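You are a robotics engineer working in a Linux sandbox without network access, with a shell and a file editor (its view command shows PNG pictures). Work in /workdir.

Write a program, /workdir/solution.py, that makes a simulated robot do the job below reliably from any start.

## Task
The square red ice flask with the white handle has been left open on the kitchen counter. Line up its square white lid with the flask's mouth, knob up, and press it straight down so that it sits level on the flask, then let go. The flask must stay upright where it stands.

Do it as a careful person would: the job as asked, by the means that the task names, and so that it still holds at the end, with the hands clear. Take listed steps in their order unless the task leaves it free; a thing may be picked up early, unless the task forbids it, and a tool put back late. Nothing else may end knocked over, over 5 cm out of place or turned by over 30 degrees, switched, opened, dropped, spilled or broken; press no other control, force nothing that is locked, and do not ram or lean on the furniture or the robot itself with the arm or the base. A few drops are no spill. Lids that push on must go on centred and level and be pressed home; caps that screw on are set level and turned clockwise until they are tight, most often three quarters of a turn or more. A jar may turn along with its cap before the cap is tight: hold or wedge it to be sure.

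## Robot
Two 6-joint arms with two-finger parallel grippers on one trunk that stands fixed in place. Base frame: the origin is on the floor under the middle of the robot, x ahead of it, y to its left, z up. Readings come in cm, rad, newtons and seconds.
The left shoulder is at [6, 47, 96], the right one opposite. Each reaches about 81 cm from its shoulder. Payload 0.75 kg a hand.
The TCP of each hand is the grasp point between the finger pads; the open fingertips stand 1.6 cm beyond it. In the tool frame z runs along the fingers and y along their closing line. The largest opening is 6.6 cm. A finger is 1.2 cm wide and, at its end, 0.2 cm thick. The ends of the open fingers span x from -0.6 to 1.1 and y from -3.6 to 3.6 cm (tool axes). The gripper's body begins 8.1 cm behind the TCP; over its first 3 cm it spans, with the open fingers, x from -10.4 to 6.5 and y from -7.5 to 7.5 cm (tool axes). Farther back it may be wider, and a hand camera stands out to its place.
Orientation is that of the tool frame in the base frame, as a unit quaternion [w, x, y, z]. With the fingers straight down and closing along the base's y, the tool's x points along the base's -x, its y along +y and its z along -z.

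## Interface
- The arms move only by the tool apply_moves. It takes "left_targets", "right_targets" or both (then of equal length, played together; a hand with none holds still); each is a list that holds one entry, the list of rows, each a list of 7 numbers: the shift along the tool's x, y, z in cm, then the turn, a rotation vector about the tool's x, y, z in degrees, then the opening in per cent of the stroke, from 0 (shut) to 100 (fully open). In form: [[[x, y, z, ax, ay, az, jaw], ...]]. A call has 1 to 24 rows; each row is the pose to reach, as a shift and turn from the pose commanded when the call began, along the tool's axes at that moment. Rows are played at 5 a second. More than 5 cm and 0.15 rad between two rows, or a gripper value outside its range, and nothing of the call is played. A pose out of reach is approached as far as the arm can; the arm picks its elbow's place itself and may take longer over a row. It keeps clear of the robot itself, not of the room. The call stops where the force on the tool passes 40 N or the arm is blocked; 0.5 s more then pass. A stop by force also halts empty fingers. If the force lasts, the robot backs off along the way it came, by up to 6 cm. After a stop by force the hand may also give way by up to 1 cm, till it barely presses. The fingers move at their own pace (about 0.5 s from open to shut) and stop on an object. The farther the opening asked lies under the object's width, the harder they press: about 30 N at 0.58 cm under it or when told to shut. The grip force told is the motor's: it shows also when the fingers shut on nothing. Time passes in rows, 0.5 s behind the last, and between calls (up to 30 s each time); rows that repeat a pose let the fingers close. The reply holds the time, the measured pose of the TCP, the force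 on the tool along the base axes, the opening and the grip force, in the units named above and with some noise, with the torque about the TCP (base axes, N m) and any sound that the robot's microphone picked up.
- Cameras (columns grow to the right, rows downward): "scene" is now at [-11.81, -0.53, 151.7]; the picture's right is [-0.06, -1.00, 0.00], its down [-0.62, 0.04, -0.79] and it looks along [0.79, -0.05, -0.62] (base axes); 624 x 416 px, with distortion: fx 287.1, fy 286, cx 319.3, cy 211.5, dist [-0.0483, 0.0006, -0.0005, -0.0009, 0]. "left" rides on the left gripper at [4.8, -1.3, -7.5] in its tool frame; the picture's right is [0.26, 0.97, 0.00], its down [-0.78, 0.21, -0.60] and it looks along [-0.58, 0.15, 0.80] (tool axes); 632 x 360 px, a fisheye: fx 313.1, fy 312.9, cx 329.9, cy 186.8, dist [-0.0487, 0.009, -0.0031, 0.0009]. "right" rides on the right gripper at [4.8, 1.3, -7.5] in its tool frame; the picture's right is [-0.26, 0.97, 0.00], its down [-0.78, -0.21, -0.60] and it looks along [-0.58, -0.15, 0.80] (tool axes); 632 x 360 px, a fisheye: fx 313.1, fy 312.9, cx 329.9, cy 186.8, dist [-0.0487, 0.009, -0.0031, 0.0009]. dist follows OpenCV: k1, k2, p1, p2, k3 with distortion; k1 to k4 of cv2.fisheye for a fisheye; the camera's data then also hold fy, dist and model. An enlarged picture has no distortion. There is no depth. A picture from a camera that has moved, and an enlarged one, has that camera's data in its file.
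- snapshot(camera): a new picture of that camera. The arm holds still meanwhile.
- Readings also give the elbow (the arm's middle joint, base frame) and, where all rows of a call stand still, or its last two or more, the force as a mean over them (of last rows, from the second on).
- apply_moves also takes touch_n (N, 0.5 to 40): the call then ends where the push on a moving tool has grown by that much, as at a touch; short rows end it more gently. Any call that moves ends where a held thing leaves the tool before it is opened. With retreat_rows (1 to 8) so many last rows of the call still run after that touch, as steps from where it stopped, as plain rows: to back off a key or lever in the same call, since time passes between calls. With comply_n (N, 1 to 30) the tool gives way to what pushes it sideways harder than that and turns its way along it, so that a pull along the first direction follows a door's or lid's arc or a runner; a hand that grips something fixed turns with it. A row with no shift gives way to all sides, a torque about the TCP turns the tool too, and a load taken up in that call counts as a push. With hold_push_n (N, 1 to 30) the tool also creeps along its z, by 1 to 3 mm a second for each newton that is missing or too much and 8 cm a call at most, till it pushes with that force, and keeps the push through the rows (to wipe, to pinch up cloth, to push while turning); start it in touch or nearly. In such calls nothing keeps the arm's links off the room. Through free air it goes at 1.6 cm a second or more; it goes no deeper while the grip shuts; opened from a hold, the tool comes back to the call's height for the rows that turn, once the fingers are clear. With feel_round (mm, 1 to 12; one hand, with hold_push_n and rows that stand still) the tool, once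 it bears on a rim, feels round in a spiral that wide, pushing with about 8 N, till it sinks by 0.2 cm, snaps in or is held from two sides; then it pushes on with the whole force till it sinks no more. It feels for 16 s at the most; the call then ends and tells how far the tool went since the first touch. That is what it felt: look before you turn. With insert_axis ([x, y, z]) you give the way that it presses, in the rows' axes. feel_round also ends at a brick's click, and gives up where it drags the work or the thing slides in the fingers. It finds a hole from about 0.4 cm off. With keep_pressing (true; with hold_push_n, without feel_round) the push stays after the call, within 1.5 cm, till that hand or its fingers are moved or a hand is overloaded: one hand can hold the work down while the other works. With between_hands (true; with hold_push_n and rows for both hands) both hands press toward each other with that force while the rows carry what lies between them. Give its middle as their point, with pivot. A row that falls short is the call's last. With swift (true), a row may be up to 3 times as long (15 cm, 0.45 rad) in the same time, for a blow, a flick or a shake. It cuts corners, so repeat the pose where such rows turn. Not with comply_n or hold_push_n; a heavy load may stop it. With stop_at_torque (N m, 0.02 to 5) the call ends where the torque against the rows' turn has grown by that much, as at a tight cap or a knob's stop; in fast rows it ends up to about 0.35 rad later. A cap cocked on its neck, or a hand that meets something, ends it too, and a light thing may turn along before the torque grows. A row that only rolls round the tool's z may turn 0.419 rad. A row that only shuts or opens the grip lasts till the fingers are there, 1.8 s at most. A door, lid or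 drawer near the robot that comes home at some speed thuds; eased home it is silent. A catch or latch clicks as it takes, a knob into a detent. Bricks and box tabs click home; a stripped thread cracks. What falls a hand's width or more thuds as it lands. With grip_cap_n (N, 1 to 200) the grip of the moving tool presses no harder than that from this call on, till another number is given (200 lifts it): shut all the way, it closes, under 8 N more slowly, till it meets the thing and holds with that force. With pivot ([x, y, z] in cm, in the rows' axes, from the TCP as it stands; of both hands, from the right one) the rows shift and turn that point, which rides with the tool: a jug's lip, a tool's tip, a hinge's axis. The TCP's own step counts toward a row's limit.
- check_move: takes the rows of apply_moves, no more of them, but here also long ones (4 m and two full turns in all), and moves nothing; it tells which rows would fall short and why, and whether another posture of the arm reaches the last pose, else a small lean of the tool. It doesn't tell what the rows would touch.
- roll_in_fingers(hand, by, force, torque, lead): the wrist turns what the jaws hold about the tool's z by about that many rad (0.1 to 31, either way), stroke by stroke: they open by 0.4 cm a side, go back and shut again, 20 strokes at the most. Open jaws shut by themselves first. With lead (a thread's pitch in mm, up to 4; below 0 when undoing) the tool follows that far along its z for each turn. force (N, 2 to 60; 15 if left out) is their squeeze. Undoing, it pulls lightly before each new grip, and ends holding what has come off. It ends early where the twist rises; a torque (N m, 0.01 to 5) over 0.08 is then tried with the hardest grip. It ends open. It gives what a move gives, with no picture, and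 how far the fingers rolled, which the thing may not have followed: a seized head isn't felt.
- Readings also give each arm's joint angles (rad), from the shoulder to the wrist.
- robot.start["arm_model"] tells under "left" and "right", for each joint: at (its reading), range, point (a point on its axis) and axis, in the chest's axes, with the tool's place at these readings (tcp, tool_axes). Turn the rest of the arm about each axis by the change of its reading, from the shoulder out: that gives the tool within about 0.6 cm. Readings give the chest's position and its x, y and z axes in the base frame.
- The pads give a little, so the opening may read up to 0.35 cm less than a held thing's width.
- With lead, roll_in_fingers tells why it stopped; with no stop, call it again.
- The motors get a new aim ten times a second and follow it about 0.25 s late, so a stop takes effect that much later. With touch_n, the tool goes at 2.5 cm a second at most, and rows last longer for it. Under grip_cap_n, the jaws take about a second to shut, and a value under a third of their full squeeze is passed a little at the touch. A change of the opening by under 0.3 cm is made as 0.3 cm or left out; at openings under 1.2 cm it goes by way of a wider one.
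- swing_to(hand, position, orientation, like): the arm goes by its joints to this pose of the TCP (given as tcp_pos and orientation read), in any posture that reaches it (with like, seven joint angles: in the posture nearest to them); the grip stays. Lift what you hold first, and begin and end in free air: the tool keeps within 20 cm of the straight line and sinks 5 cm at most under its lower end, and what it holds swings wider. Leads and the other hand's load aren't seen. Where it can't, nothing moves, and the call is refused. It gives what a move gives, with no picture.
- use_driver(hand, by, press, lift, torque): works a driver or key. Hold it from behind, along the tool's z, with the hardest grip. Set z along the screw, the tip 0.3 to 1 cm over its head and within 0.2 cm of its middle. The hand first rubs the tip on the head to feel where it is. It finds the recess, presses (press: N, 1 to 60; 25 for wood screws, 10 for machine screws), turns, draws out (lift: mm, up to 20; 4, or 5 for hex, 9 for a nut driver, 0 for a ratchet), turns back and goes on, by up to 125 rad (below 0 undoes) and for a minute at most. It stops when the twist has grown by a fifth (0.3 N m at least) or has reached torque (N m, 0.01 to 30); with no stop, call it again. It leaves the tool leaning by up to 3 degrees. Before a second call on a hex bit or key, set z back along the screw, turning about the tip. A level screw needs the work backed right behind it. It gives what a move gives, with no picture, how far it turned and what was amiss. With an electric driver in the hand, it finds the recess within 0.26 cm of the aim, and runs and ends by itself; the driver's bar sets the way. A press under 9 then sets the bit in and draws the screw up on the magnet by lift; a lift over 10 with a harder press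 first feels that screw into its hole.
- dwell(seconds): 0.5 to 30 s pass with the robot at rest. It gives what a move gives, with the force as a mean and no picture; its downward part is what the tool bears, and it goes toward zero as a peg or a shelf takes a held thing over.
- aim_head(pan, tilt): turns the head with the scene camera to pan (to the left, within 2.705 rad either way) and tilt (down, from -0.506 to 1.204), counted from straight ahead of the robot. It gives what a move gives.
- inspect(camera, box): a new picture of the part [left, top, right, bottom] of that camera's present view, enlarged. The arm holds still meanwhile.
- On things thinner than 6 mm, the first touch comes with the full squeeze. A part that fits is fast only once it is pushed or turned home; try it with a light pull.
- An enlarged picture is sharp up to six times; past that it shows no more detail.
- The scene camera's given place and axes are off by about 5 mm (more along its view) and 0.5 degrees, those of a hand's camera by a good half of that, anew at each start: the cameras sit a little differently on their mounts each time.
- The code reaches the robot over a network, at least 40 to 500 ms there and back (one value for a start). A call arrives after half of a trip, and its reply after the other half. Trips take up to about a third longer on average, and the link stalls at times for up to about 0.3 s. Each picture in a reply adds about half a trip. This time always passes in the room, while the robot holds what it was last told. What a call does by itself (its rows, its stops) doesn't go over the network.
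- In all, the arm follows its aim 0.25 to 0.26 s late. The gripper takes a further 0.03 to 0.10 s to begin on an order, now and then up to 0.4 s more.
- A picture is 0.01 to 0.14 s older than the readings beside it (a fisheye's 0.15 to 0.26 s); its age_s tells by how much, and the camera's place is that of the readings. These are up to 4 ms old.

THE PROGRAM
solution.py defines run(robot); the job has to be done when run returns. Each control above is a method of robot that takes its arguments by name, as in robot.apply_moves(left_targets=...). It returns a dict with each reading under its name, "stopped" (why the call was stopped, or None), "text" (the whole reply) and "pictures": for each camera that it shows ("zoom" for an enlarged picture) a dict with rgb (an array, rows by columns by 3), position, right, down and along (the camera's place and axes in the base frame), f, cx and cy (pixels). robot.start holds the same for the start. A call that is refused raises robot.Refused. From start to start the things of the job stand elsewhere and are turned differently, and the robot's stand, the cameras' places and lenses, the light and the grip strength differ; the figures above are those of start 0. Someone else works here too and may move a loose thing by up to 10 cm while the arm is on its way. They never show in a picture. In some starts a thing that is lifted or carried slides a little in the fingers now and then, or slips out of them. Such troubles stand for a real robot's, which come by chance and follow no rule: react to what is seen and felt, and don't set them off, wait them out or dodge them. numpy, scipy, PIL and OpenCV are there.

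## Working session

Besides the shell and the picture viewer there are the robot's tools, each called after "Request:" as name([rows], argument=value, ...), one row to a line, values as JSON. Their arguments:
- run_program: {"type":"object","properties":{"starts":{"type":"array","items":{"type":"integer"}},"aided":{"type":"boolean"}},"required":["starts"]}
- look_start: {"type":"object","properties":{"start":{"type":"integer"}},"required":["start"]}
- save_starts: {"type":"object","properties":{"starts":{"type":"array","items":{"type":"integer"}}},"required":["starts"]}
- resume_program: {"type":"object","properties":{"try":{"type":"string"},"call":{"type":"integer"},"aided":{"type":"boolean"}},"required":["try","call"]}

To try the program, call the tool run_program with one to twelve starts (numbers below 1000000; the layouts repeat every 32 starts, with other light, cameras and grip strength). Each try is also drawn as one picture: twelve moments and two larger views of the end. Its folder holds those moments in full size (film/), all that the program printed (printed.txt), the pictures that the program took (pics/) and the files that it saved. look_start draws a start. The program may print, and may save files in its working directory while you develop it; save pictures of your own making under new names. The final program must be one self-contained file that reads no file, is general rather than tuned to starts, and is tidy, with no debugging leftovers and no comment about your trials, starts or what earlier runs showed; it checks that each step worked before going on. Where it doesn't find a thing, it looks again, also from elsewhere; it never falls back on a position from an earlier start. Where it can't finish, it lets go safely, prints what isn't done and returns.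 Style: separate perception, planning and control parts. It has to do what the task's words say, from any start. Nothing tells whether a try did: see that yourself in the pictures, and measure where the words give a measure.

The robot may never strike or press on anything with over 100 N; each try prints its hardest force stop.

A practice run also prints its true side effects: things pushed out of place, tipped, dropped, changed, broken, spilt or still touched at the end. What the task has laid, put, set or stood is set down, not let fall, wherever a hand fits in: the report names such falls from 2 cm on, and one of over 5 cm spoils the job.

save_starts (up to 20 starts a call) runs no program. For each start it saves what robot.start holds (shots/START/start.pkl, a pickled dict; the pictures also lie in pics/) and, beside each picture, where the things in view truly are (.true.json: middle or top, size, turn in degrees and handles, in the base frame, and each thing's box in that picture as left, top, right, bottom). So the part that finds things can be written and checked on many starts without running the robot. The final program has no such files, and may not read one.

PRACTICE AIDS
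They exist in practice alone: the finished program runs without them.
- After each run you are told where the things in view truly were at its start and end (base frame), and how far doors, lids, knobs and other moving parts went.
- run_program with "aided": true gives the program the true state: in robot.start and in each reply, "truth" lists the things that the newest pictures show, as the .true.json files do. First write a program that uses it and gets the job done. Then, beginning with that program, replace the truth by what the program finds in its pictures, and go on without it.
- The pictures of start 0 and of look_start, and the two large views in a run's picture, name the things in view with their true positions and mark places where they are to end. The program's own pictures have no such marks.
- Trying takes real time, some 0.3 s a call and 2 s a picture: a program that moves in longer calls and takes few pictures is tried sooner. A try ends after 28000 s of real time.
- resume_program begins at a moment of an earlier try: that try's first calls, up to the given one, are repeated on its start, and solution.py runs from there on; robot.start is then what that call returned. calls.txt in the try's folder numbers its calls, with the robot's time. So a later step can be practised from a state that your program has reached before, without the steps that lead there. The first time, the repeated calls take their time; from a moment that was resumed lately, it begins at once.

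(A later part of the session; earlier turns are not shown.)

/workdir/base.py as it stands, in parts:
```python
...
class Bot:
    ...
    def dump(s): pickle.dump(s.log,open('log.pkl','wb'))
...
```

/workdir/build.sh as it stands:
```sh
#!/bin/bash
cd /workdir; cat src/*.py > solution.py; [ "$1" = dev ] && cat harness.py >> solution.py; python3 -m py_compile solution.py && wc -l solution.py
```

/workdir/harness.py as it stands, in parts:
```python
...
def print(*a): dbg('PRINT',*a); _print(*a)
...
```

View /workdir/view/f6022.png

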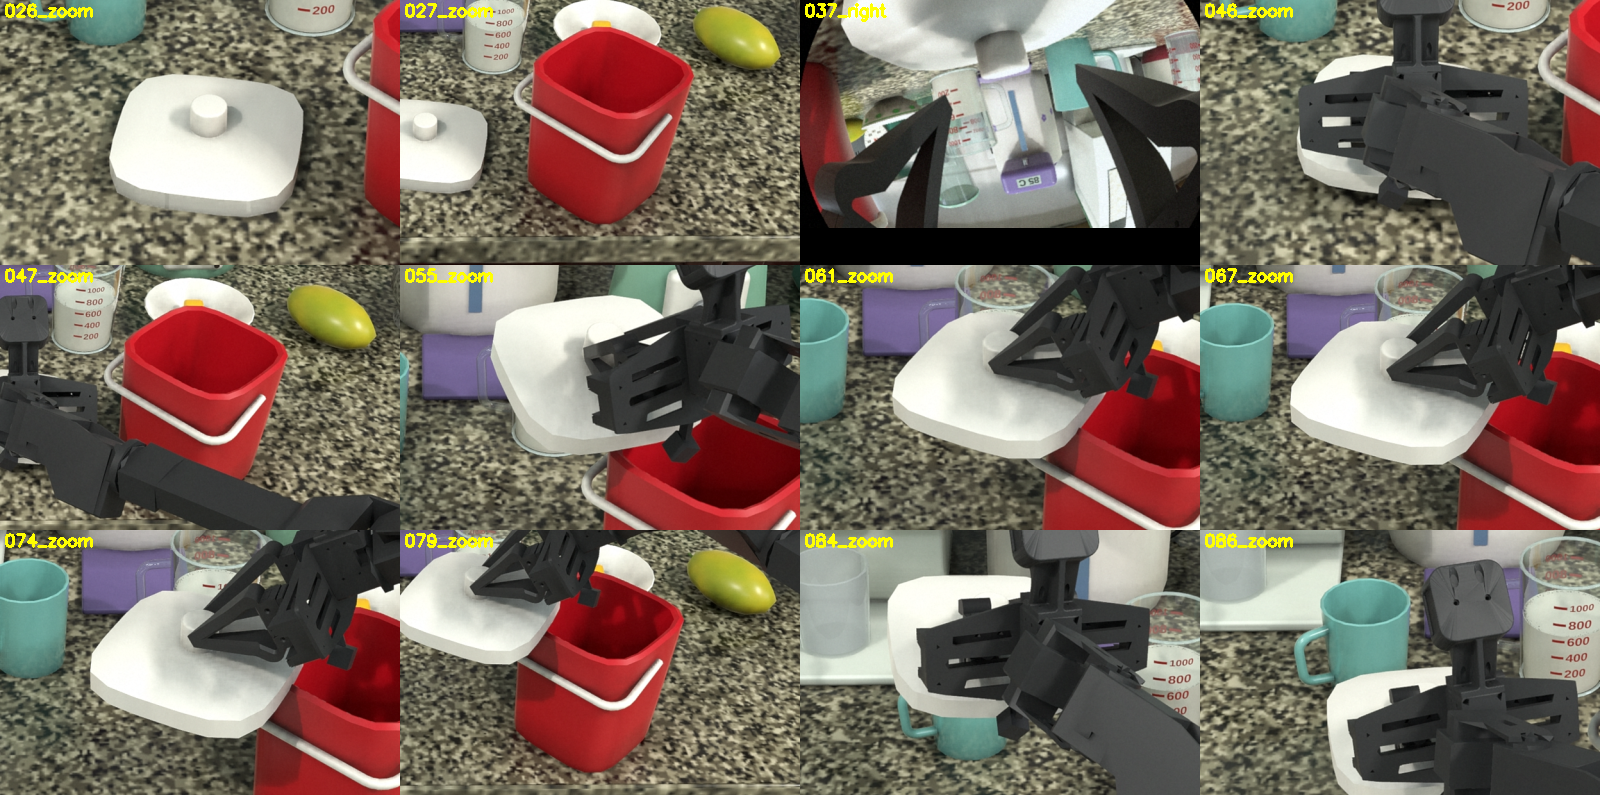

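```bash
cd /workdir && sed -n 1,615p solution.py
```

```text
"""Close the red ice flask with its white lid.

The lid is taken by its knob, lined up over the flask's mouth under the eye of the head
camera, pressed down and let go. Where no single arm reaches both things, one arm first
sets the lid down on the counter for the other.

Lengths are in cm and angles in rad, in the base frame unless said otherwise.
"""
from contextlib import suppress
from dataclasses import dataclass, replace

import cv2
import numpy as np
from scipy.spatial.transform import Rotation


class Setback(Exception):
    """A step went wrong in a way that a fresh look and a new attempt can mend."""


class Unfinished(Exception):
    """The job can't be done."""


# ======================================================================================
# Geometry
# ======================================================================================

UP = np.array([0.0, 0.0, 1.0])
QUARTER = np.pi / 2

COUNTER_TOP = 85.0
COUNTER_SLAB = 3.9
FLASK_HEIGHT = 15.0
FLASK_HALF = 6.8
LID_HALF = 7.115
KNOB_WIDTH = 2.65


def turn_about(axis, angle):
    """Rotation matrices about coordinate axis 0, 1 or 2, for one angle or an array of them."""
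    angle = np.asarray(angle, float)
    i, j = (axis + 1) % 3, (axis + 2) % 3
    m = np.zeros(angle.shape + (3, 3))
    m[..., axis, axis] = 1.0
    m[..., i, i] = m[..., j, j] = np.cos(angle)
    m[..., j, i] = np.sin(angle)
    m[..., i, j] = -np.sin(angle)
    return m


def to_matrix(rotvec):
    return Rotation.from_rotvec(rotvec).as_matrix()


def to_rotvec(matrix):
    return Rotation.from_matrix(matrix).as_rotvec()


def squared(matrix):
    """This rotation matrix without its rounding errors."""
    return Rotation.from_matrix(matrix).as_matrix()


def within_quarter(angle):
    """The smallest turn that is the same as this one for a square thing."""
    return (angle + QUARTER / 2) % QUARTER - QUARTER / 2


@dataclass(frozen=True)
class Pose:
    """A position and axes. A thing's position is the middle of its underside."""
    p: np.ndarray
    R: np.ndarray

    @staticmethod
    def upright(p, yaw):
        return Pose(np.array(p, float), turn_about(2, yaw))

    def __matmul__(self, other):
        return Pose(self.place(other.p), squared(self.R @ other.R))

    def place(self, points):
        return np.asarray(points) @ self.R.T + self.p

    def inverse(self):
        return Pose(-self.p @ self.R, self.R.T)

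    def shifted(self, shift):
        return Pose(self.p + shift, self.R)

    def at_height(self, z, eye):
        """This pose, moved along the line of sight from the eye till it is at that height."""
        ray = self.p - eye
        return self.shifted(ray * (z - self.p[2]) / ray[2])

    def turned(self, rotvec, pivot):
        turn = to_matrix(rotvec)
        return Pose(pivot + turn @ (self.p - pivot), turn @ self.R)

    def toward(self, other, share):
        turn = to_rotvec(self.R.T @ other.R)
        return Pose(self.p + share * (other.p - self.p), self.R @ to_matrix(share * turn))

    def distance(self, other):
        return np.linalg.norm(other.p - self.p)

    def angle(self, other):
        return np.linalg.norm(to_rotvec(self.R.T @ other.R))

    @property
    def yaw(self):
        return np.arctan2(self.R[1, 0] - self.R[0, 1], self.R[0, 0] + self.R[1, 1])

    @property
    def tilt(self):
        return np.arccos(np.clip(self.R[2, 2], -1.0, 1.0))


ORIGIN = Pose(np.zeros(3), np.eye(3))


def ring(half, z, corners, power=4):
    """A level outline: a rounded square, or with power 2 a circle."""
    angle = np.arange(corners) * 2 * np.pi / corners
    c, s = np.cos(angle), np.sin(angle)
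    radius = half / (np.abs(c) ** power + np.abs(s) ** power) ** (1 / power)
    return np.stack([radius * c, radius * s, np.full(corners, z)], 1)


def block(xs, ys, zs):
    """The corners of a box."""
    return np.array([[x, y, z] for x in xs for y in ys for z in zs], float)


# Each shape is a list of convex parts, given by their corners.
LID_PLATE = np.vstack([ring(LID_HALF, 0.0, 24), ring(LID_HALF, 1.6, 24), ring(5.0, 2.42, 24), ring(1.42, 2.8, 24, 2)])
LID_KNOB = np.vstack([ring(1.42, 2.8, 24, 2), ring(1.42, 4.35, 24, 2), ring(1.27, 4.5, 24, 2)])
LID_SHAPE = [LID_PLATE, LID_KNOB]
FLASK_SHAPE = [np.vstack([ring(6.2, 0.0, 28), ring(FLASK_HALF, FLASK_HEIGHT, 28)])]

# The open hand, in tool axes.
HAND_FINGERS = np.vstack([block((-0.5, 0.5), (-3.6, 3.6), (1.6,)), block((-2.8, 3.0), (-6.0, 6.0), (-5.2, -8.1))])
HAND_RAIL = block((-2.8, 2.8), (-7.5, -4.0, 4.0, 7.5), (-8.1, -11.1))
HAND_CAMERA = np.vstack([block((6.6,), (-2.3, 2.3), (-8.3,)), block((2.8, 5.7), (-2.3, 2.3), (-7.1, -9.6))])
HAND_BRACKET = block((-10.4, -2.8), (-2.6, 2.6), (-9.0, -14.5))
HAND_WRIST = block((-3.3, 3.3), (-4.2, 4.2), (-11.1, -16.0, -22.0))
HAND_SHAPE = [HAND_FINGERS, HAND_RAIL, HAND_CAMERA, HAND_BRACKET, HAND_WRIST]
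FOREARM_SHAPE = block((-4.0, 4.0), (-4.5, 4.5), (0.0, -34.0))


@dataclass(frozen=True)
class World:
    """The head camera's place, the x of the counter's front edge, and where the things stand."""
    eye: np.ndarray
    edge: float
    flask: Pose
    lid: Pose

    @property
    def seat(self):
        """The lid's pose when it closes the flask."""
        return Pose.upright(self.flask.place(FLASK_HEIGHT * UP), self.flask.yaw)

    def is_high(self, place):
        """Whether a lid there is about level with the rim or above it."""
        return place[2] > self.seat.p[2] - 2.0


class Kinematics:
    """One arm: waist, shoulder and elbow place the wrist, whose three joints meet in a point.

    Poses may come in arrays. The main angles are the heading, the upper arm's lean from
    upright and the forearm's bend from straight.
    """

    def __init__(self, start, hand):
        model = start["arm_model"][hand]
        shoulder, elbow, wrist = np.array(model["point"], float)[[1, 3, 5]]
        self.shoulder = shoulder + start["chest position"]
        self.upper = np.linalg.norm(elbow - shoulder)
        self.fore = np.linalg.norm(wrist - elbow)
        self.tool = np.linalg.norm(model["tcp"] - wrist)

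    def wrist(self, p, R):
        """The wrist's place, counted from the shoulder."""
        return p - self.tool * R[..., 2] - self.shoulder

    def slack(self, p, R):
        """How far the wrist is short of the arm's full stretch."""
        return self.upper + self.fore - np.linalg.norm(self.wrist(p, R), axis=-1)

    def within_reach(self, tool):
        """This pose, drawn toward the shoulder if it would stretch the arm out."""
        wrist = self.wrist(tool.p, tool.R)
        return tool.shifted(wrist / np.linalg.norm(wrist) * min(self.slack(tool.p, tool.R) - 0.3, 0.0))

    def main_angles(self, p, R):
        x, y, z = np.moveaxis(self.wrist(p, R), -1, 0)
        a, b = self.upper, self.fore
        d = np.clip(np.sqrt(x * x + y * y + z * z), 10.0, a + b - 1e-3)
        lean = np.arctan2(np.hypot(x, y), z) - np.arccos((a * a + d * d - b * b) / (2 * a * d))
        bend = np.arccos((d * d - a * a - b * b) / (2 * a * b))
        return np.stack([np.arctan2(y, x), lean, bend], -1)

    def forearm_axes(self, angles):
        """Axes whose z runs along the forearm and whose y is the elbow's axis."""
        return turn_about(2, angles[..., 0]) @ turn_about(1, angles[..., 1] + angles[..., 2])

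    def elbow(self, angles):
        return self.shoulder + self.upper * (turn_about(2, angles[0]) @ turn_about(1, angles[1]))[:, 2]

    def pose(self, angles, R):
        """The tool's pose at these main angles, with these tool axes."""
        return Pose(self.elbow(angles) + self.fore * self.forearm_axes(angles)[:, 2] + self.tool * R[:, 2], R)

    def wrist_angles(self, p, R):
        """The forearm's roll and the wrist's bend."""
        fingers = np.einsum("...ji,...j->...i", self.forearm_axes(self.main_angles(p, R)), R[..., 2])
        return np.arctan2(fingers[..., 1], fingers[..., 0]), np.arccos(np.clip(fingers[..., 2], -1.0, 1.0))

    def forearm(self, p, R):
        """The wrist's place and the forearm's axes, in which FOREARM_SHAPE is given."""
        return self.shoulder + self.wrist(p, R), self.forearm_axes(self.main_angles(p, R))

    def shape(self, tool):
        """The hand and the forearm as convex parts in the base frame."""
        return [tool.place(part) for part in HAND_SHAPE] + [Pose(*self.forearm(tool.p, tool.R)).place(FOREARM_SHAPE)]


# ======================================================================================
# Perception: fitting outlines
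# ======================================================================================

OUTLINE_STEP = 0.25


class View:
    """One picture with its camera."""

    def __init__(self, picture):
        self.rgb = picture["rgb"].astype(np.float32)
        self.height, self.width = self.rgb.shape[:2]
        self.position = np.array(picture["position"], float)
        self.axes = np.array([picture[k] for k in ("right", "down", "along")], float)
        self.focal = np.array([picture["f"], picture.get("fy", picture["f"])], float)
        self.centre = np.array([picture["cx"], picture["cy"]], float)
        self.fisheye = picture.get("model") == "fisheye"
        self.dist = np.array(picture.get("dist", np.zeros(5)), float)

    def project(self, points):
        x, y, z = np.moveaxis((np.asarray(points) - self.position) @ self.axes.T, -1, 0)
        if self.fisheye:
            r = np.hypot(x, y) + 1e-9
            theta = np.arctan2(r, z)
            gain = theta / r * np.polyval(np.r_[self.dist[3::-1], 1.0], theta ** 2)
            a, b = x * gain, y * gain
        else:
            k1, k2, p1, p2, k3 = self.dist
            x, y = x / z, y / z
            r2 = x * x + y * y
            gain = np.polyval([k3, k2, k1, 1.0], r2)
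            a = x * gain + 2 * p1 * x * y + p2 * (r2 + 2 * x * x)
            b = y * gain + 2 * p2 * x * y + p1 * (r2 + 2 * y * y)
        return np.stack([a, b], -1) * self.focal + self.centre

    def contains(self, pixels, margin=0.0):
        upper = np.array([self.width, self.height]) - 1 - margin
        return np.all((pixels >= margin) & (pixels <= upper), -1)

    def whiteness(self):
        return self.rgb.min(2)

    def redness(self):
        return self.rgb[..., 0] - self.rgb[..., 1:].max(2)


def sample(image, pixels):
    """The image's values at an array of pixel positions."""
    flat = pixels.reshape(len(pixels), -1, 2).astype(np.float32)
    values = cv2.remap(image, flat, None, cv2.INTER_LINEAR, borderMode=cv2.BORDER_REPLICATE)
    return values.reshape(pixels.shape[:-1] + image.shape[2:])


def silhouette(part, pose, eye, spacing):
    """Points round a convex part's outline as seen from the eye, and the outline's direction there."""
    rays = pose.place(part) - eye
    ahead = rays.mean(0) / np.linalg.norm(rays.mean(0))
    side = np.cross(ahead, UP)
    side /= np.linalg.norm(side)
    flat = np.stack([rays @ side, rays @ np.cross(ahead, side)], 1) / np.maximum(rays @ ahead, 0.1)[:, None]
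    corners = part[cv2.convexHull(flat.astype(np.float32), returnPoints=False)[:, 0]]
    sides = np.roll(corners, -1, 0) - corners
    lengths = np.linalg.norm(sides, axis=1)
    ends = np.cumsum(lengths)
    along = np.arange(spacing / 2, ends[-1], spacing)
    k = np.searchsorted(ends, along)
    directions = sides[k] / lengths[k, None]
    return corners[k] + directions * (along - ends[k] + lengths[k])[:, None], directions


def square(radius):
    return np.ones((2 * radius + 1,) * 2, np.uint8)


def cover(view, parts, pose, grow=0):
    """A mask of the pixels that these parts hide."""
    mask = np.zeros((view.height, view.width), np.uint8)
    for part in parts:
        points, _ = silhouette(part, pose, view.position, 0.3)
        cv2.fillPoly(mask, [np.round(view.project(pose.place(points))).astype(np.int32)], 1)
    return cv2.dilate(mask, square(grow))


def arm_mask(view, parts):
    """A mask of the dark grey areas about where the arm's parts are expected."""
    smooth = cv2.blur(view.rgb, (3, 3))
    dark = (smooth.max(2) < 0.5 * np.percentile(smooth.min(2), 98)) & (np.ptp(smooth, axis=2) < 25)
    solid = cv2.morphologyEx(dark.astype(np.uint8), cv2.MORPH_OPEN, square(4))
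    return cv2.dilate(solid & cover(view, parts, ORIGIN, 12), square(7))


def outline(view, shape, pose, hidden=None):
    """A shape's visible outline: points in its own axes, their pixels and the outward normals."""
    found = []
    for part in shape:
        points, directions = silhouette(part, pose, view.position, OUTLINE_STEP)
        pixels = view.project(pose.place(points))
        tangents = view.project(pose.place(points + 0.01 * directions)) - pixels
        normals = tangents[:, ::-1] * [1, -1] / (np.linalg.norm(tangents, axis=1)[:, None] + 1e-9)
        keep = view.contains(pixels, 5)
        for other in shape:
            if other is not part:
                keep &= sample(cover(view, [other], pose, 2), pixels) == 0
        if hidden is not None:
            keep &= sample(hidden, pixels) == 0
        found.append((points[keep], pixels[keep], normals[keep]))
    return [np.concatenate(column) for column in zip(*found)]


def edge_profiles(tone, pixels, normals, reach, width):
    """How much each place along each normal looks like the end of an even, bright area."""
    steps = np.arange(-reach - width, reach + width + 1)
    across = np.linspace(-width, width, 5)
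    tangents = normals[:, ::-1] * [-1, 1]
    grid = (pixels[:, None, None] + steps[:, None, None] * normals[:, None, None]
            + across[:, None] * tangents[:, None, None])
    values = sample(tone, grid)
    windows = np.lib.stride_tricks.sliding_window_view(values.mean(2), width, axis=1).mean(2)
    rough = np.lib.stride_tricks.sliding_window_view(values.std(2), width, axis=1).mean(2)
    count = 2 * reach + 1
    return windows[:, :count] - windows[:, -count:] - 2.0 * rough[:, :count]


def find_edges(tone, pixels, normals, reach, width):
    """The offset along each normal to the best edge, and that edge's strength."""
    score = edge_profiles(tone, pixels, normals, reach + 1, width)
    rows = np.arange(len(score))
    best = score[:, 1:-1].argmax(1) + 1
    before, peak, after = (score[rows, best + k] for k in (-1, 0, 1))
    is_peak = (peak >= before) & (peak >= after)
    fraction = 0.5 * (after - before) / np.maximum(2 * peak - before - after, 1e-6)
    return best - reach - 1 + np.clip(fraction, -0.5, 0.5), np.where(is_peak, peak, 0.0)


@dataclass(frozen=True)
class Fit:
    """A pose found in a picture, the share of its visible outline that lies on an edge, and that outline's length."""
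    pose: Pose
    support: float
    visible: float


def fit_shape(view, tone, shape, prior, spread, reaches, pivot=None, hidden=None):
    """Move a shape till its outline lies on the picture's edges.

    The pose may stray from the prior by about `spread`: three shifts, then three turns about
    the pivot. `reaches` tells, round by round, how many pixels away edges are sought.
    """
    pivot = prior.p if pivot is None else pivot
    spread = np.asarray(spread, float)

    def posed(x):
        return prior.turned(x[3:] * spread[3:], pivot).shifted(x[:3] * spread[:3])

    x = np.zeros(6)
    support = 0.0
    for reach in reaches:
        points, pixels, normals = outline(view, shape, posed(x), hidden)
        if len(points) < 15:
            return Fit(prior, 0.0, 0.0)
        offsets, strength = find_edges(tone, pixels, normals, reach, 2 if reach < 5 else 4)
        edges = pixels + offsets[:, None] * normals
        trust = np.clip((strength - 4.0) / 20.0, 0.0, 1.0)

        def misses(x):
            return np.sum((view.project(posed(x).place(points)) - edges) * normals, 1)

        slopes = np.stack([misses(x + 1e-3 * e) - misses(x) for e in np.eye(6)], 1) / 1e-3
        for scale in np.geomspace(reach, max(reach / 5, 0.6), 5):
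            miss = misses(x)
            weight = trust / (1 + (miss / scale) ** 2) ** 2 / (2 * scale) ** 2
            normal_matrix = slopes.T @ (slopes * weight[:, None]) + np.eye(6)
            x = x - np.linalg.solve(normal_matrix, slopes.T @ (weight * miss) + x)
        support = float(np.mean((np.abs(misses(x)) < 1.2) & (trust > 0.2)))
    return Fit(posed(x), support, OUTLINE_STEP * len(points))


# ======================================================================================
# Perception: finding the things in a picture
# ======================================================================================

def find_counter_edge(view):
    """The x where the stone slab begins above the red cabinets, or None."""
    x, y = np.meshgrid(np.arange(35.0, 75.0, 0.1), np.arange(-45.0, 45.0, 1.0), indexing="ij")
    pixels = view.project(np.stack([x, y, np.full_like(x, COUNTER_TOP - COUNTER_SLAB)], -1))
    profile = np.median(sample(view.whiteness() - view.redness(), pixels), 1)
    means = np.convolve(profile, np.ones(20) / 20, "valid")
    rise = means[20:] - means[:-20]
    return float(x[rise.argmax() + 20, 0]) if rise.max() > 15 else None


def guess_flasks(view, edge):
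    """Rough places of large, strongly red things that stand on the counter, likeliest first."""
    x, y = np.meshgrid(np.arange(edge, edge + 60.0, 0.5), np.arange(-70.0, 70.0, 0.5), indexing="ij")
    pixels = view.project(np.stack([x, y, np.full_like(x, COUNTER_TOP)], -1))
    red = (view.redness() > 0.5 * view.rgb[..., 0] + 5).astype(np.float32)
    mask = ((sample(red, pixels) > 0.5) & view.contains(pixels)).astype(np.uint8)
    mask = cv2.morphologyEx(mask, cv2.MORPH_OPEN, np.ones((3, 3), np.uint8))
    mask = cv2.morphologyEx(mask, cv2.MORPH_CLOSE, np.ones((11, 11), np.uint8))     # across the handle
    count, labels, stats, _ = cv2.connectedComponentsWithStats(mask)
    guesses = []
    for k in sorted(range(1, count), key=lambda k: -stats[k, cv2.CC_STAT_AREA])[:2]:
        if stats[k, cv2.CC_STAT_AREA] > 200:
            points = np.stack([x[labels == k], y[labels == k]], 1)
            away = points.mean(0) - view.position[:2]
            away /= np.linalg.norm(away)
            aside = np.array([-away[1], away[0]])
            depth = points @ away
            middle = depth.min() + 0.97 * FLASK_HALF
            foot = points[depth < middle + 2.0] @ aside
            guesses.append(np.r_[middle * away + 0.5 * (foot.min() + foot.max()) * aside, COUNTER_TOP])
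    return guesses


def guess_lids(view, edge):
    """Rough places of even, white patches of the lid's size, on the counter or at the rim's height, likeliest first."""
    x, y = np.meshgrid(np.arange(edge - 12.0, edge + 42.0, 0.5), np.arange(-75.0, 75.0, 0.5), indexing="ij")
    radius = np.hypot(*np.mgrid[-11:11.1:0.5, -11:11.1:0.5])

    def mean_over(image, area):
        return cv2.filter2D(image, -1, area.astype(np.float32) / area.sum())

    guesses = []
    for level in (COUNTER_TOP, COUNTER_TOP + FLASK_HEIGHT):
        pixels = view.project(np.stack([x, y, np.full_like(x, level + 1.3)], -1))
        white = sample(view.whiteness(), pixels) * view.contains(pixels)
        inside = mean_over(white, radius < 6.0)
        uneven = np.sqrt(np.maximum(mean_over(white ** 2, radius < 6.0) - inside ** 2, 0.0))
        score = inside - uneven - mean_over(white, (radius > 9.0) & (radius < 11.0))
        score[(x < edge - 2.0) | (x > edge + 32.0)] = 0.0
        for _ in range(3):
            best = np.unravel_index(score.argmax(), score.shape)
            if score[best] > 10:
                guesses.append((score[best], np.array([x[best], y[best], level])))
            score[np.hypot(x - x[best], y - y[best]) < 10.0] = 0.0
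    return [place for _, place in sorted(guesses, key=lambda guess: -guess[0])]


# How far a fit may stray from where a thing is expected: along x, y, z, then about them.
STANDING = (2.0, 2.0, 1.0, 0.01, 0.01, 0.3)
SLIDING = (2.0, 2.0, 0.03, 0.002, 0.002, 0.3)
LEVEL = (2.0, 2.0, 0.03, 0.01, 0.01, 0.3)
LYING = (2.0, 2.0, 1.0, 0.03, 0.03, 0.3)
HELD = (1.0, 1.0, 0.6, 0.06, 0.06, 0.12)
FROM_THE_HAND = (1.0, 1.0, 1.0, 0.07, 0.07, 0.07)

SEARCHES = ((40, 30, 20, 10, 5, 3, 3), (10, 5, 3, 3))
# The support from which a fit is believed. The flask's handle, and white things behind the lid, take some of it.
LIKELY, SURE = 0.55, 0.7


def best_fit(view, tone, shape, priors, spread, pivot, hidden):
    """The best supported of the fits that start from each of the priors."""
    fits = [fit_shape(view, tone, shape, prior, spread, search, pivot, hidden)
            for prior in priors for search in SEARCHES]
    return max(fits, key=lambda fit: fit.support)


def any_way_round(pose):
    """A square thing's pose, turned in steps through a quarter turn."""
    return [pose.turned(yaw * UP, pose.p) for yaw in np.arange(4) * QUARTER / 4]


def round_about(pose, steps):
    """A pose and its neighbours along each axis."""
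    return [pose] + [pose.shifted(steps * way) for way in np.vstack([np.eye(3), -np.eye(3)])]


def fit_flask(view, priors, spread, hidden):
    return best_fit(view, view.redness(), FLASK_SHAPE, priors, spread, None, hidden)


def fit_lid(view, priors, spread, pivot=None, hidden=None):
    """Fit the lid. While that leaves doubt, start afresh from round about the prior, then round about the result."""
    fit = best_fit(view, view.whiteness(), LID_SHAPE, priors, spread, pivot, hidden)
    for step, enough in ((1.6, 0.93), (3.5, SURE), (1.0, 0.93), (0.6, 0.93)):
        if fit.support < enough:
            centre = priors[0] if len(priors) == 1 and step > 1.0 else fit.pose
            neighbours = round_about(centre, step * np.minimum(spread[:3], [1.0, 1.0, 0.6]))
            other = best_fit(view, view.whiteness(), LID_SHAPE, neighbours, spread, pivot, hidden)
            fit = other if other.support > fit.support + 0.02 else fit
    return fit


def misfit(thing, goal):
    """How far a square thing is from its goal: sideways, in its turn, and in its tilt."""
    return np.linalg.norm((thing.p - goal.p)[:2]), abs(within_quarter(thing.yaw - goal.yaw)), thing.tilt


def is_within(thing, goal, tolerance):
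    return bool(np.all(np.array(misfit(thing, goal)) < tolerance))


def rests_at(lid, goal, tolerance):
    """Whether the lid is at its goal, and at the goal's very height."""
    return is_within(lid, goal, tolerance) and abs(lid.p[2] - goal.p[2]) < 0.1


# ======================================================================================
# Perception: working the cameras
# ======================================================================================

HEAD_AIMS = [(0.0, 0.7), (0.4, 0.8), (-0.4, 0.8)]       # pan and tilt
SAME_HEIGHT = 0.6                                       # how well a lid's size in a picture tells its height


class Eyes:
    """Takes pictures and finds the things in them."""

    def __init__(self, robot):
        self.robot = robot
        self.wide = {}
        self.first_flask = None     # keeps a flask's height and tilt as the head camera sees them

    def picture(self, camera):
        self.wide[camera] = View(self.robot.snapshot(camera=camera)["pictures"][camera])
        return self.wide[camera]

    def look(self, aim):
        """Turn the head to this pan and tilt and take a picture."""
        self.robot.aim_head(pan=aim[0], tilt=aim[1])
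        return self.picture("scene")

    def close_up(self, centre, half, camera="scene"):
        """An enlarged picture of what lies within `half` of the centre, aimed by the camera's last picture."""
        wide = self.wide[camera]
        size = np.array([wide.width, wide.height])
        span = np.minimum(wide.focal[0] * half / np.linalg.norm(centre - wide.position) * size / wide.height, size / 2)
        middle = np.clip(wide.project(centre), span, size - span)
        box = np.round(np.r_[middle - span, middle + span]).astype(int).tolist()
        return View(self.robot.inspect(camera=camera, box=box)["pictures"]["zoom"])

    def sight_flask(self, priors, spread, lid, arm_parts=()):
        """Fit the flask in a close-up, leaving out what the lid and an arm hide."""
        view = self.close_up(priors[0].p + 9.0 * UP, 14.0)
        return fit_flask(view, priors, spread, cover(view, LID_SHAPE, lid, 5) | arm_mask(view, arm_parts))

    def find_edge(self):
        """The x of the counter's front edge."""
        for aim in HEAD_AIMS:
            edge = find_counter_edge(self.look(aim))
            if edge:
                return edge
        raise Unfinished("the counter is nowhere to be seen")

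    def find_flask(self, edge, lid):
        """The flask's pose from the head camera, sought wherever a camera's last picture hints at it, or None."""
        for place in (place for view in self.wide.values() for place in guess_flasks(view, edge)):
            known = self.first_flask
            prior = Pose(np.r_[place[:2], known.p[2]], known.R) if known else Pose.upright(place, 0.0)
            fit = self.sight_flask(any_way_round(prior), SLIDING if known else STANDING, lid)
            if fit.support > LIKELY:
                self.first_flask = known or fit.pose
                return fit.pose
        return None

    def find_lid(self, edge, camera="scene"):
        """The lid's pose, sought in this camera's last picture, or None."""
        best, support = None, LIKELY
        for place in guess_lids(self.wide[camera], edge):
            view = self.close_up(place + 2.0 * UP, 10.0, camera)
            fit = fit_lid(view, any_way_round(Pose.upright(place, 0.0)), LYING)
            if fit.support > support:
                best, support = fit.pose, fit.support
            if support > SURE:
                break
        return best

    def rested(self, lid, height):
        """A lid's pose from the head camera, made exact if the lid is seen about at this height."""
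        return lid.at_height(height, self.wide["scene"].position) if abs(lid.p[2] - height) < SAME_HEIGHT else lid

    def lying_lid(self, lid, flask):
        """A found lid's pose, fitted anew if its height is neither that of the flask's foot nor that of its rim."""
        foot, rim = flask.p[2], flask.p[2] + FLASK_HEIGHT
        height = foot if lid.p[2] < 0.5 * (foot + rim) else rim
        if abs(lid.p[2] - height) > SAME_HEIGHT:
            prior = Pose.upright(lid.p, lid.yaw).at_height(height, self.wide["scene"].position)
            fit = fit_lid(self.close_up(prior.p + 2.0 * UP, 10.0), [prior], LEVEL)
            lid = fit.pose if fit.support > SURE else lid
        return self.rested(lid, rim)


# ======================================================================================
```

```bash
cd /workdir && cp solution.py final_v1.py && rm -rf src_v1 && cp -r src src_v1 && cat harness.py && cat dev.py && cat rep.py | head -40 && ./build.sh dev
```

```text
# ---------------- development harness (not part of the final program) ----------------
import pickle, traceback
np.set_printoptions(precision=2,suppress=True,linewidth=200)
_f=open('dbg.txt','w'); _log=[]; _S={'truth':None,'t':0,'n':0}
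def dbg(*a): _f.write(' '.join(str(x) for x in a)+'\n'); _f.flush()
def _tp(name):
    for t in _S['truth'] or []:
        if t['name']==name:
            yaw=np.radians(t['yaw']); c=np.array(t['centre'],float); c[2]=(t['foot_top_z'][0]+t['foot_top_z'][1])/2-(7.5 if name=='ice flask' else 2.25)
            if name=='ice flask': c+=turn_about(2,yaw)@[0,-0.4,0]
            return c,t['yaw'],t['tilt']
class _Proxy:
    def __init__(s,r): s._r=r; s.start=r.start; s.Refused=r.Refused
    def __getattr__(s,n):
        def call(**kw):
            try: r=getattr(s._r,n)(**kw)
            except s.Refused as e: dbg('REFUSED',n,e); raise
            _S['n']+=1; _S['t']=r.get('t',_S['t'])
            if r.get('pictures'):
                _S['truth']=r.get('truth'); _S['pic']=len(_log)
                if r.get('truth'): dbg('      truth',_tp('ice flask lid'),_tp('ice flask'))
            _log.append((n,kw,r))
            ex=[l for l in r['text'].split('\n') if not l.startswith(('left_','right_','chest','head','t:','taken','stops so')) and 'joints allow' not in l and 'of its own' not in l]
            if r['stopped'] or ex: dbg('  !! call',_S['n'],n,str(r['stopped'])[:330],[e[:200] for e in ex if not e.startswith('stopped')])
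            _S['last']=r if 't' in r else _S.get('last')
            return r
        return call
def _wrap(owner,name,post):
    f=getattr(owner,name) if owner else globals()[name]
    def g(*a,**k):
        try: r=f(*a,**k)
        except Exception as e: dbg('  raised in',name,repr(e)); raise
        post(r,*a,**k); return r
    if owner: setattr(owner,name,g)
    else: globals()[name]=g
def _ps(p): return '%s yaw %.1f tilt %.1f'%(p.p,np.degrees(p.yaw),np.degrees(p.tilt))
def _arm(a): return '#%d t%.0f %s p%s wr %.1f F%s gap %.2f'%(_S['n'],_S['t'],a.hand[0],a.tool.p,np.linalg.norm(a.model.wrist(a.reading.p,a.reading.R)),_S['last'][a.hand+'_wrist_force'],a.gap)
_fits=[]
def _fit(kind):
    def post(r,view,priors,spread,*a,**k):
        dbg('    fit',kind,'pic',_S['pic'],'sup %.2f vis %.0f'%(r.support,r.visible),_ps(r.pose),'d',r.pose.p-priors[0].p)
        hid=k.get('hidden',a[-1] if a and getattr(a[-1],'ndim',0)==2 else None)
        _fits.append(dict(kind=kind,pic=_S['pic'],support=r.support,pose=(r.pose.p,r.pose.R),prior=(priors[0].p,priors[0].R),spread=spread,hidden=None if hid is None else np.packbits(hid)))
    return post
_wrap(None,'fit_lid',_fit('lid')); _wrap(None,'fit_flask',_fit('flask'))
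_wrap(Arm,'move',lambda r,a,t,*x,**k: dbg('  move',_arm(a),'miss',a.tool.p-t.p,np.degrees(to_rotvec(a.tool.R@t.R.T)).round(1)))
_wrap(Arm,'bear',lambda r,a,f: dbg('  bear %.1f'%f,_arm(a),r,'push %.1f'%a.push))
_wrap(Arm,'grip',lambda r,a,j: dbg('  grip',j,_arm(a)))
_wrap(Arm,'calibrate',lambda r,a,t: dbg('    calib',a.offset,np.degrees(to_rotvec(a.twist)).round(1)))
_wrap(Job,'survey',lambda r,j,*a: dbg('SURVEY edge %.1f'%j.world.edge,'flask',_ps(j.world.flask),'lid',_ps(j.world.lid),'misfit',np.array(misfit(j.world.lid,j.world.seat))*[1,57.3,57.3]))
for _n in ('plan_carry','plan_parking'): _wrap(None,_n,lambda c,*a,**k: dbg('PLAN',c and '%s head %.0f pitch %.0f turn %.0f goal %s closes %s cost %.1f'%(c.hand,np.degrees(c.heading),np.degrees(c.pitch),np.degrees(c.turn),_ps(c.goal),c.closes,c.cost)))
def _peek(r,a,*x,**k):
    if _S['truth'] and PEEK and 103<a.tool.p[2]<106.5: a.robot.snapshot(camera='scene')
def _hand(r,a,j):
    if _S['truth'] and PEEK and j==SHUT: a.robot.snapshot(camera=a.hand); dbg('   handpic',_S['pic'])
PEEK=False
_wrap(Arm,'bear',_peek); _wrap(Arm,'grip',_peek); _wrap(Arm,'grip',_hand)
_print=print
def print(*a): dbg('PRINT',*a); _print(*a)
_run=run
def run(robot):
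    try: _run(_Proxy(robot))
    except Exception: dbg(traceback.format_exc()); raise
    finally: dbg('END t',_S['t'],'calls',_S['n']); pickle.dump((_log,_fits),open('log.pkl','wb'))
import glob, pickle, json, sys, time
exec(''.join(open(f).read() for f in sorted(glob.glob('/workdir/src/*.py'))))
from mont import mont, save
np.set_printoptions(precision=2,suppress=True,linewidth=200)
def tpose(t):
    yaw=np.radians(t['yaw']); c=np.array(t['centre'],float); c[2]=t['foot_top_z'][0] if t['tilt']==0 else c[2]-2.25
    if t['name']=='ice flask': c+=turn_about(2,yaw)@[0,-0.4,0]
    return Pose.upright(c,yaw)
def tget(r,name):
    for t in r['truth']:
        if t['name']==name: return tpose(t)
def draw(view,items,k=1):
    im=cv2.resize(view.rgb.astype(np.uint8),None,fx=k,fy=k,interpolation=cv2.INTER_CUBIC)
    for shape,pose,col in items:
        _,px,n=outline(view,shape,pose)
        for p in px: cv2.circle(im,tuple(np.round((p+.5)*k-.5).astype(int).tolist()),1,col,-1)
    return im
def pic(r): return View(list(r['pictures'].values())[0])
import sys,re,glob,pickle,numpy as np
np.set_printoptions(precision=2,suppress=True,linewidth=200)
for d in sorted(sum((glob.glob(f'/workdir/runs/{a}*') for a in sys.argv[1:]),[])):
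    L=open(d+'/dbg.txt').read().split('\n'); log,fits=pickle.load(open(d+'/log.pkl','rb'))
    tr=[r['truth'] for n,k,r in log if r.get('truth') and len([t for t in r['truth'] if t['name'].startswith('ice')])==2]
    s=''
    if tr:
        g=lambda T,n:[t for t in T if t['name']==n][0]
        l,f=g(tr[-1],'ice flask lid'),g(tr[-1],'ice flask'); y=np.radians(f['yaw']); c=np.array(f['centre'][:2])+0.4*np.array([np.sin(y),-np.cos(y)])
        s='true %.2f %.0f t%.0f flaskmove %.1f'%(np.linalg.norm(np.array(l['centre'][:2])-c),(l['yaw']-f['yaw']+45)%90-45,l['tilt'],np.linalg.norm(np.array(g(tr[0],'ice flask')['centre'])-f['centre']))
    sp=lambda k,spread:[x['support'] for x in fits if x['kind']==k and tuple(x['spread'])[:3]==spread[0] and tuple(x['spread'])[3]==spread[1]]
    mn=lambda a:'%.2f'%min(a) if a else '-'
    plans=[' '.join(np.array(l.split())[[1,3,5]])+('C' if 'True' in l else 'R' if float(re.findall(r'[-\d.]+',l.split('goal')[1])[2])>95 else 'c') for l in L if l.startswith('PLAN') and 'None' not in l]
    press=' '.join(l.split()[1][:2]+':'+l.split()[-1][:2]+('!' if 'False' in l else '') for l in L if re.match(r'  bear [123]\d\.',l))
    print(d.split('/')[-1],s,'seen',[l.split('misfit')[1] for l in L if l.startswith('SURVEY')][-1:],'| sup hand',mn(sp('lid',((1,1,1),.07))),'held',mn(sp('lid',((1,1,.6),.06))),'lying',mn(sp('lid',((2,2,1),.03))),'flask',mn(sp('flask',((2,2,.03),.002))),'|',plans,'press',press,'stops',sum('!! call' in l for l in L),[l[22:50] for l in L if l.startswith('PRINT') and 'pressed' not in l],L[-2][4:])
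1341 solution.py
```

Request:
run_program(starts=[6022], aided=false)

```text
start 6022: the program ran to its end; ended at 90 s after 69 calls; force stops 0; side effects: none; picture: runs/028_start6022/film.png
truly, at the start (base frame, cm): ice flask lid middle [55.9, 0.7, 87.2], turned 79.0 degrees; ice flask middle [58.6, -21.9, 92.5], turned 43.0 degrees
truly, at the end (base frame, cm): ice flask lid middle [58.7, -22.3, 102.3], turned 43.0 degrees; ice flask middle [58.6, -21.9, 92.5], turned 43.0 degrees
truly, parts that move: spoon drawer slides from 0 (shut) to 360 (open) mm: 0 at the start, 0 to 0 on the way, 0 at the end; chopstick drawer slides from 0 (shut) to 360 (open) mm: 0 at the start, 0 to 0 on the way, 0 at the end; rice dispenser lever slides from 0 (shut) to 30 (open) mm: -0 at the start, -0 to -0 on the way, -0 at the end; unlock button slides from 0 (shut) to 3 (open) mm: -0 at the start, -0 to -0 on the way, -0 at the end; dispense button slides from 0 (shut) to 3 (open) mm: -0 at the start, -0 to -0 on the way, -0 at the end; reboil button slides from 0 (shut) to 3 (open) mm: -0 at the start, -0 to -0 on the way, -0 at the end; blender dial turns from 0 (shut) to 120 (open) degrees: 0 at the start, 0 to 0 on the way, 0 at the end
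The lid is pressed onto the flask.
```

```bash
cd /workdir && cat > probe.py <<'E'
import pickle
def run(robot):
    s = robot.start
    pickle.dump(s, open('state.pkl', 'wb'))
    print('\n'.join(l for l in s['text'].split('\n') if not l.startswith(('left_', 'chest', 'head'))))
E
cp probe.py solution.py; cat runs/028_start6022/dbg.txt | cut -c1-190 | head -70
```

```text
    fit lid pic 6 sup 0.96 vis 53 [54.88 -0.08 84.33] yaw -11.4 tilt 0.9 d [ 1.58  0.42 -0.67]
    fit flask pic 7 sup 0.98 vis 76 [ 57.91 -23.02  84.48] yaw 42.6 tilt 0.8 d [ 2.68 -1.52 -0.52]
SURVEY edge 48.3 flask [ 57.91 -23.02  84.48] yaw 42.6 tilt 0.8 lid [54.88 -0.08 84.33] yaw -11.4 tilt 0.9 misfit [23.01 35.92  0.85]
PLAN right head 30 pitch 35 turn -36 goal [ 58.05 -22.87  99.48] yaw -47.4 tilt 0.0 closes True cost 0.4
  move #10 t15 r p[ 43.1   -7.12 107.41] wr 48.4 F[-10.0, -13.3, -4.7] gap 6.61 miss [ 0.11 -0.22  0.3 ] [ 0.2 -0.1 -0.2]
  move #11 t17 r p[46.55 -4.95 93.9 ] wr 46.6 F[-1.5, -1.1, 5.6] gap 6.61 miss [ 0.09 -0.04 -0.04] [-0.1 -0.2 -0. ]
    fit lid pic 11 sup 0.99 vis 47 [56.41 -0.28 84.4 ] yaw -11.6 tilt 4.4 d [ 1.53 -0.2   0.07]
    calib [1.21 0.44 0.08] [ 3.   0.2 -2.8]
  move #13 t21 r p[52.93 -1.2  90.43] wr 51.7 F[-12.9, -14.8, 5.3] gap 6.61 miss [ 0.   -0.01 -0.17] [ 0.1 -0.1  0.3]
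    fit lid pic 13 sup 0.98 vis 37 [56.5   0.29 84.91] yaw -12.2 tilt 3.9 d [0.2  0.34 0.49]
    calib [1.38 0.69 0.55] [ 2.8 -0.5 -2.6]
  move #15 t23 r p[54.67 -0.24 88.89] wr 53.7 F[-15.0, -16.9, 5.4] gap 6.61 miss [ 0.   -0.04  0.09] [-0.1 -0.1 -0.3]
  bear 4.0 #16 t25 r p[54.57 -0.36 88.18] wr 53.6 F[-2.7, -2.8, 7.8] gap 6.61 True push 8.1
  bear 4.0 #17 t27 r p[54.56 -0.35 88.19] wr 53.6 F[-3.0, -2.5, 9.1] gap 6.61 True push 9.4
  bear -2.0 #18 t29 r p[54.53 -0.31 88.19] wr 53.7 F[-5.7, -7.2, 2.7] gap 6.61 True push 3.4
  grip 0.0 #19 t30 r p[54.59 -0.3  88.27] wr 53.7 F[-1.6, -3.0, 2.6] gap 2.66
  move #20 t32 r p[54.81 -0.23 90.53] wr 54.1 F[0.5, -2.5, -10.9] gap 2.66 miss [ 0.14 -0.03 -0.87] [-0.3  0.5 -0.6]
    fit lid pic 20 sup 1.00 vis 30 [55.14  0.19 86.7 ] yaw -12.0 tilt 0.4 d [0.01 0.12 0.03]
    calib [1.39 0.57 0.52] [ 2.6 -0.1 -2.6]
    fit flask pic 21 sup 0.99 vis 42 [ 57.92 -23.03  84.47] yaw 42.7 tilt 0.8 d [ 0.01 -0.01 -0.01]
  move #23 t36 r p[ 55.21  -4.14 106.92] wr 56.1 F[-0.3, -0.6, -11.2] gap 2.66 miss [0.01 0.14 0.37] [ 0.5 -0.9  0.5]
  move #24 t39 r p[ 57.68 -22.88 106.76] wr 51.2 F[19.4, 14.8, 2.3] gap 2.62 miss [-0.13 -0.04  0.21] [0.5 0.3 0.2]
    fit lid pic 24 sup 1.00 vis 28 [ 58.12 -22.79 102.63] yaw -49.0 tilt 1.7 d [-0.01 -0.01 -0.27]
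    calib [1.31 0.5  0.78] [ 0.5 -1.3 -2.9]
  move #26 t41 r p[ 57.42 -23.08 104.6 ] wr 49.5 F[18.0, 14.8, 0.3] gap 2.62 miss [-0.08 -0.18 -0.03] [-0.2  0.4 -0.7]
  move #27 t42 r p[ 57.51 -23.02 104.71] wr 49.5 F[14.3, 12.2, 0.3] gap 2.62 miss [ 0.01 -0.12  0.08] [-0.2 -0.  -0.3]
    fit lid pic 27 sup 0.99 vis 28 [ 57.89 -23.02 100.83] yaw -48.0 tilt 0.3 d [-0.1  -0.01 -0.03]
    calib [1.4  0.51 0.8 ] [ 0.2 -1.5 -3. ]
    fit flask pic 28 sup 0.97 vis 50 [ 57.91 -23.02  84.48] yaw 42.7 tilt 0.8 d [ 0.  0. -0.]
  move #30 t44 r p[ 57.68 -22.85 103.7 ] wr 49.0 F[4.9, 6.5, 10.5] gap 2.66 miss [0.18 0.06 0.17] [-0.6 -0.5  0.6]
  bear 4.0 #31 t46 r p[ 57.64 -22.8  103.65] wr 49.0 F[-6.0, -6.4, 6.3] gap 2.66 True push 10.0
    fit lid pic 31 sup 0.99 vis 28 [ 58.12 -22.85  99.72] yaw -46.3 tilt 1.1 d [-0.01 -0.03 -0.08]
    calib [1.04 0.65 1.11] [ 0.2 -2.2 -3. ]
  move #33 t48 r p[ 57.97 -22.94 104.39] wr 49.5 F[0.4, 0.0, -10.6] gap 2.66 miss [-0.03  0.   -0.45] [ 0.7  0.4 -0.6]
    fit lid pic 33 sup 1.00 vis 29 [ 58.23 -22.79 100.79] yaw -46.7 tilt 0.7 d [-0.16  0.13  0.26]
    calib [1.2  0.54 0.85] [ 0.4 -2.2 -3.2]
  move #35 t49 r p[ 57.56 -22.92 104.6 ] wr 49.3 F[18.6, 12.1, -0.5] gap 2.66 miss [ 0.06 -0.01 -0.04] [-0.3  0.6  0.2]
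    fit lid pic 35 sup 1.00 vis 28 [ 57.96 -22.9  100.68] yaw -47.2 tilt 0.8 d [-0.04 -0.   -0.06]
    calib [1.23 0.53 0.91] [ 0.3 -2.3 -3.1]
    fit flask pic 36 sup 0.97 vis 50 [ 57.91 -23.02  84.48] yaw 42.7 tilt 0.8 d [-0.  0. -0.]
  move #38 t51 r p[ 57.39 -23.06 103.6 ] wr 48.6 F[5.4, 4.9, 8.4] gap 2.66 miss [-0.11 -0.16  0.07] [-0.5 -0.1  0. ]
  bear 4.0 #39 t53 r p[ 57.4  -23.04 103.57] wr 48.5 F[-2.1, -1.1, 6.2] gap 2.66 True push 7.2
    fit lid pic 39 sup 1.00 vis 27 [ 57.72 -23.08  99.67] yaw -47.2 tilt 1.0 d [-0.18 -0.02 -0.04]
    calib [1.09 0.63 1.14] [ 0.2 -3.  -3. ]
  move #41 t55 r p[ 57.49 -23.07 104.25] wr 49.1 F[0.7, -0.8, -9.9] gap 2.66 miss [-0.05  0.07 -0.59] [ 0.3  0.8 -0.3]
    fit lid pic 41 sup 0.99 vis 28 [ 57.77 -22.99 100.58] yaw -47.3 tilt 1.0 d [-0.1   0.08  0.2 ]
    calib [1.22 0.57 0.95] [ 0.5 -2.7 -3.1]
  move #43 t56 r p[ 57.41 -22.94 104.72] wr 49.1 F[0.5, -2.3, -9.1] gap 2.66 miss [-0.08 -0.03  0.09] [-0.1  0.4  0.1]
    fit lid pic 43 sup 1.00 vis 29 [ 57.79 -22.87 100.93] yaw -47.6 tilt 0.4 d [-0.08  0.03  0.07]
    calib [1.29 0.52 0.88] [ 0.1 -2.7 -3.2]
    fit flask pic 44 sup 0.97 vis 50 [ 57.91 -23.02  84.48] yaw 42.7 tilt 0.8 d [-0.  0. -0.]
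  move #46 t58 r p[ 57.6  -22.92 103.71] wr 48.6 F[2.2, 4.1, 5.8] gap 2.66 miss [ 0.1  -0.01  0.18] [ 0.1 -0.5 -0.2]
  bear 4.0 #47 t60 r p[ 57.62 -22.96 103.66] wr 48.6 F[0.5, -2.4, 7.2] gap 2.66 True push 7.6
    fit lid pic 47 sup 1.00 vis 27 [ 57.98 -22.99  99.75] yaw -47.2 tilt 0.8 d [-0.14 -0.04 -0.06]
    calib [1.02 0.66 1.21] [-0.1 -3.2 -3. ]
  move #49 t62 r p[ 57.82 -23.13 104.4 ] wr 49.1 F[0.6, -1.4, -11.3] gap 2.66 miss [-0.07 -0.03 -0.43] [ 0.6  0.3 -0.8]
    fit lid pic 49 sup 1.00 vis 29 [ 58.07 -22.98 100.8 ] yaw -47.7 tilt 0.7 d [-0.19  0.13  0.25]
    calib [1.19 0.55 0.95] [ 0.2 -3.5 -3.1]
    fit flask pic 50 sup 0.97 vis 50 [ 57.91 -23.02  84.48] yaw 42.7 tilt 0.8 d [-0. -0. -0.]
  move #52 t64 r p[ 57.44 -22.99 103.6 ] wr 48.5 F[2.3, 0.9, 6.2] gap 2.66 miss [-0.06 -0.09  0.07] [-0.2  0.6  0. ]
  bear 4.0 #53 t66 r p[ 57.43 -22.96 103.55] wr 48.5 F[-6.0, -6.8, 2.7] gap 2.66 True push 6.5
    fit lid pic 53 sup 1.00 vis 27 [ 57.7  -22.98  99.69] yaw -47.1 tilt 1.0 d [-0.15 -0.01  0.  ]
    calib [1.08 0.64 1.16] [ 0.  -3.3 -3. ]
  bear 12.0 #55 t68 r p[ 57.55 -23.07 103.36] wr 48.5 F[-1.1, -2.0, 15.4] gap 2.66 True push 16.3
  bear 20.0 #56 t70 r p[ 57.57 -23.09 103.37] wr 48.4 F[2.1, 4.4, 26.8] gap 2.66 True push 25.0
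  bear 25.0 #57 t72 r p[ 57.58 -23.09 103.36] wr 48.3 F[2.2, 2.4, 31.1] gap 2.62 True push 29.7
  bear -4.0 #58 t74 r p[ 57.55 -23.   103.33] wr 48.4 F[-1.7, -0.6, -0.9] gap 2.66 True push -0.2
  grip 52.0 #59 t76 r p[ 57.6  -23.01 103.39] wr 48.4 F[-4.0, -4.3, -1.2] gap 3.46
  move #60 t77 r p[ 57.67 -22.89 105.2 ] wr 49.1 F[-0.9, -1.1, -9.8] gap 3.46 miss [0.07 0.12 0.01] [ 0.2 -0.4  0.1]
  grip 100.0 #61 t79 r p[ 57.61 -22.84 105.27] wr 49.2 F[-0.3, 0.9, -8.9] gap 6.61
```

Request:
resume_program(try="027_start6022", call=43, aided=true)

```text
start 6022: the program ran to its end; ended at 81 s after 0 calls; force stops 3, the hardest at 40 N; side effects: ice flask lid is still touched; picture: runs/029_start6022/film.png
truly, at the start (base frame, cm): ice flask lid middle [55.9, 0.7, 87.2], turned 79.0 degrees; ice flask middle [58.6, -21.9, 92.5], turned 43.0 degrees
truly, at the end (base frame, cm): ice flask lid middle [61.6, -13.3, 106.5], turned 107.0 degrees; ice flask middle [58.6, -21.9, 92.5], turned 43.0 degrees; milk jug middle [82.5, -11.3, 91.0], turned 90.0 degrees; tea mug middle [80.2, 6.4, 89.5], turned 120.0 degrees; reboil button middle [94.0, -9.5, 111.3], slid to -0.0 (shut 0.0, open 0.3); dispense button middle [94.0, -6.0, 111.3], slid to -0.0 (shut 0.0, open 0.3); unlock button middle [94.0, -2.5, 111.3], slid to -0.0 (shut 0.0, open 0.3); spoon drawer middle [70.7, -14.8, 70.9], slid to 0.0 (shut 0.0, open 36.0); rice dispenser lever middle [87.7, 19.5, 108.8], slid to -0.0 (shut 0.0, open 3.0); mango middle [83.0, -45.0, 87.9], turned 30.0 degrees
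truly, parts that move: spoon drawer slides from 0 (shut) to 360 (open) mm: 0 at the start, 0 to 0 on the way, 0 at the end; chopstick drawer slides from 0 (shut) to 360 (open) mm: 0 at the start, 0 to 0 on the way, 0 at the end; rice dispenser lever slides from 0 (shut) to 30 (open) mm: -0 at the start, -0 to -0 on the way, -0 at the end; dispense button slides from 0 (shut) to 3 (open) mm: -0 at the start, -0 to -0 on the way, -0 at the end; unlock button slides from 0 (shut) to 3 (open) mm: -0 at the start, -0 to -0 on the way, -0 at the end; reboil button slides from 0 (shut) to 3 (open) mm: -0 at the start, -0 to -0 on the way, -0 at the end; blender dial turns from 0 (shut) to 120 (open) degrees: 0 at the start, 0 to 0 on the way, 0 at the end
t: 81.2
right_tcp_pos: [61.3, -13.53, 107.19]
right_orientation: [0.569, -0.237, 0.78, 0.107]
right_wrist_force: [14.9, 15.3, -4.8]
right_wrist_torque: [-0.27, 0.15, -0.27]
right_finger_gap: 2.62
right_finger_force: 33.1
right_joint angles: [0.571, 0.387, 0.0, 1.443, -0.841, 0.115, 0.757]
right_elbow: [20.21, -37.91, 121.49]
right hand out of reach, approached as far as the arm can: row 10 (row 10: the arm can't take that pose from this posture; short by 0.6 cm and 0.035 rad)
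right joints allow a turn about the tool's z of: [2.443, -3.84]
stops so far: 3, the hardest at 40 N
```

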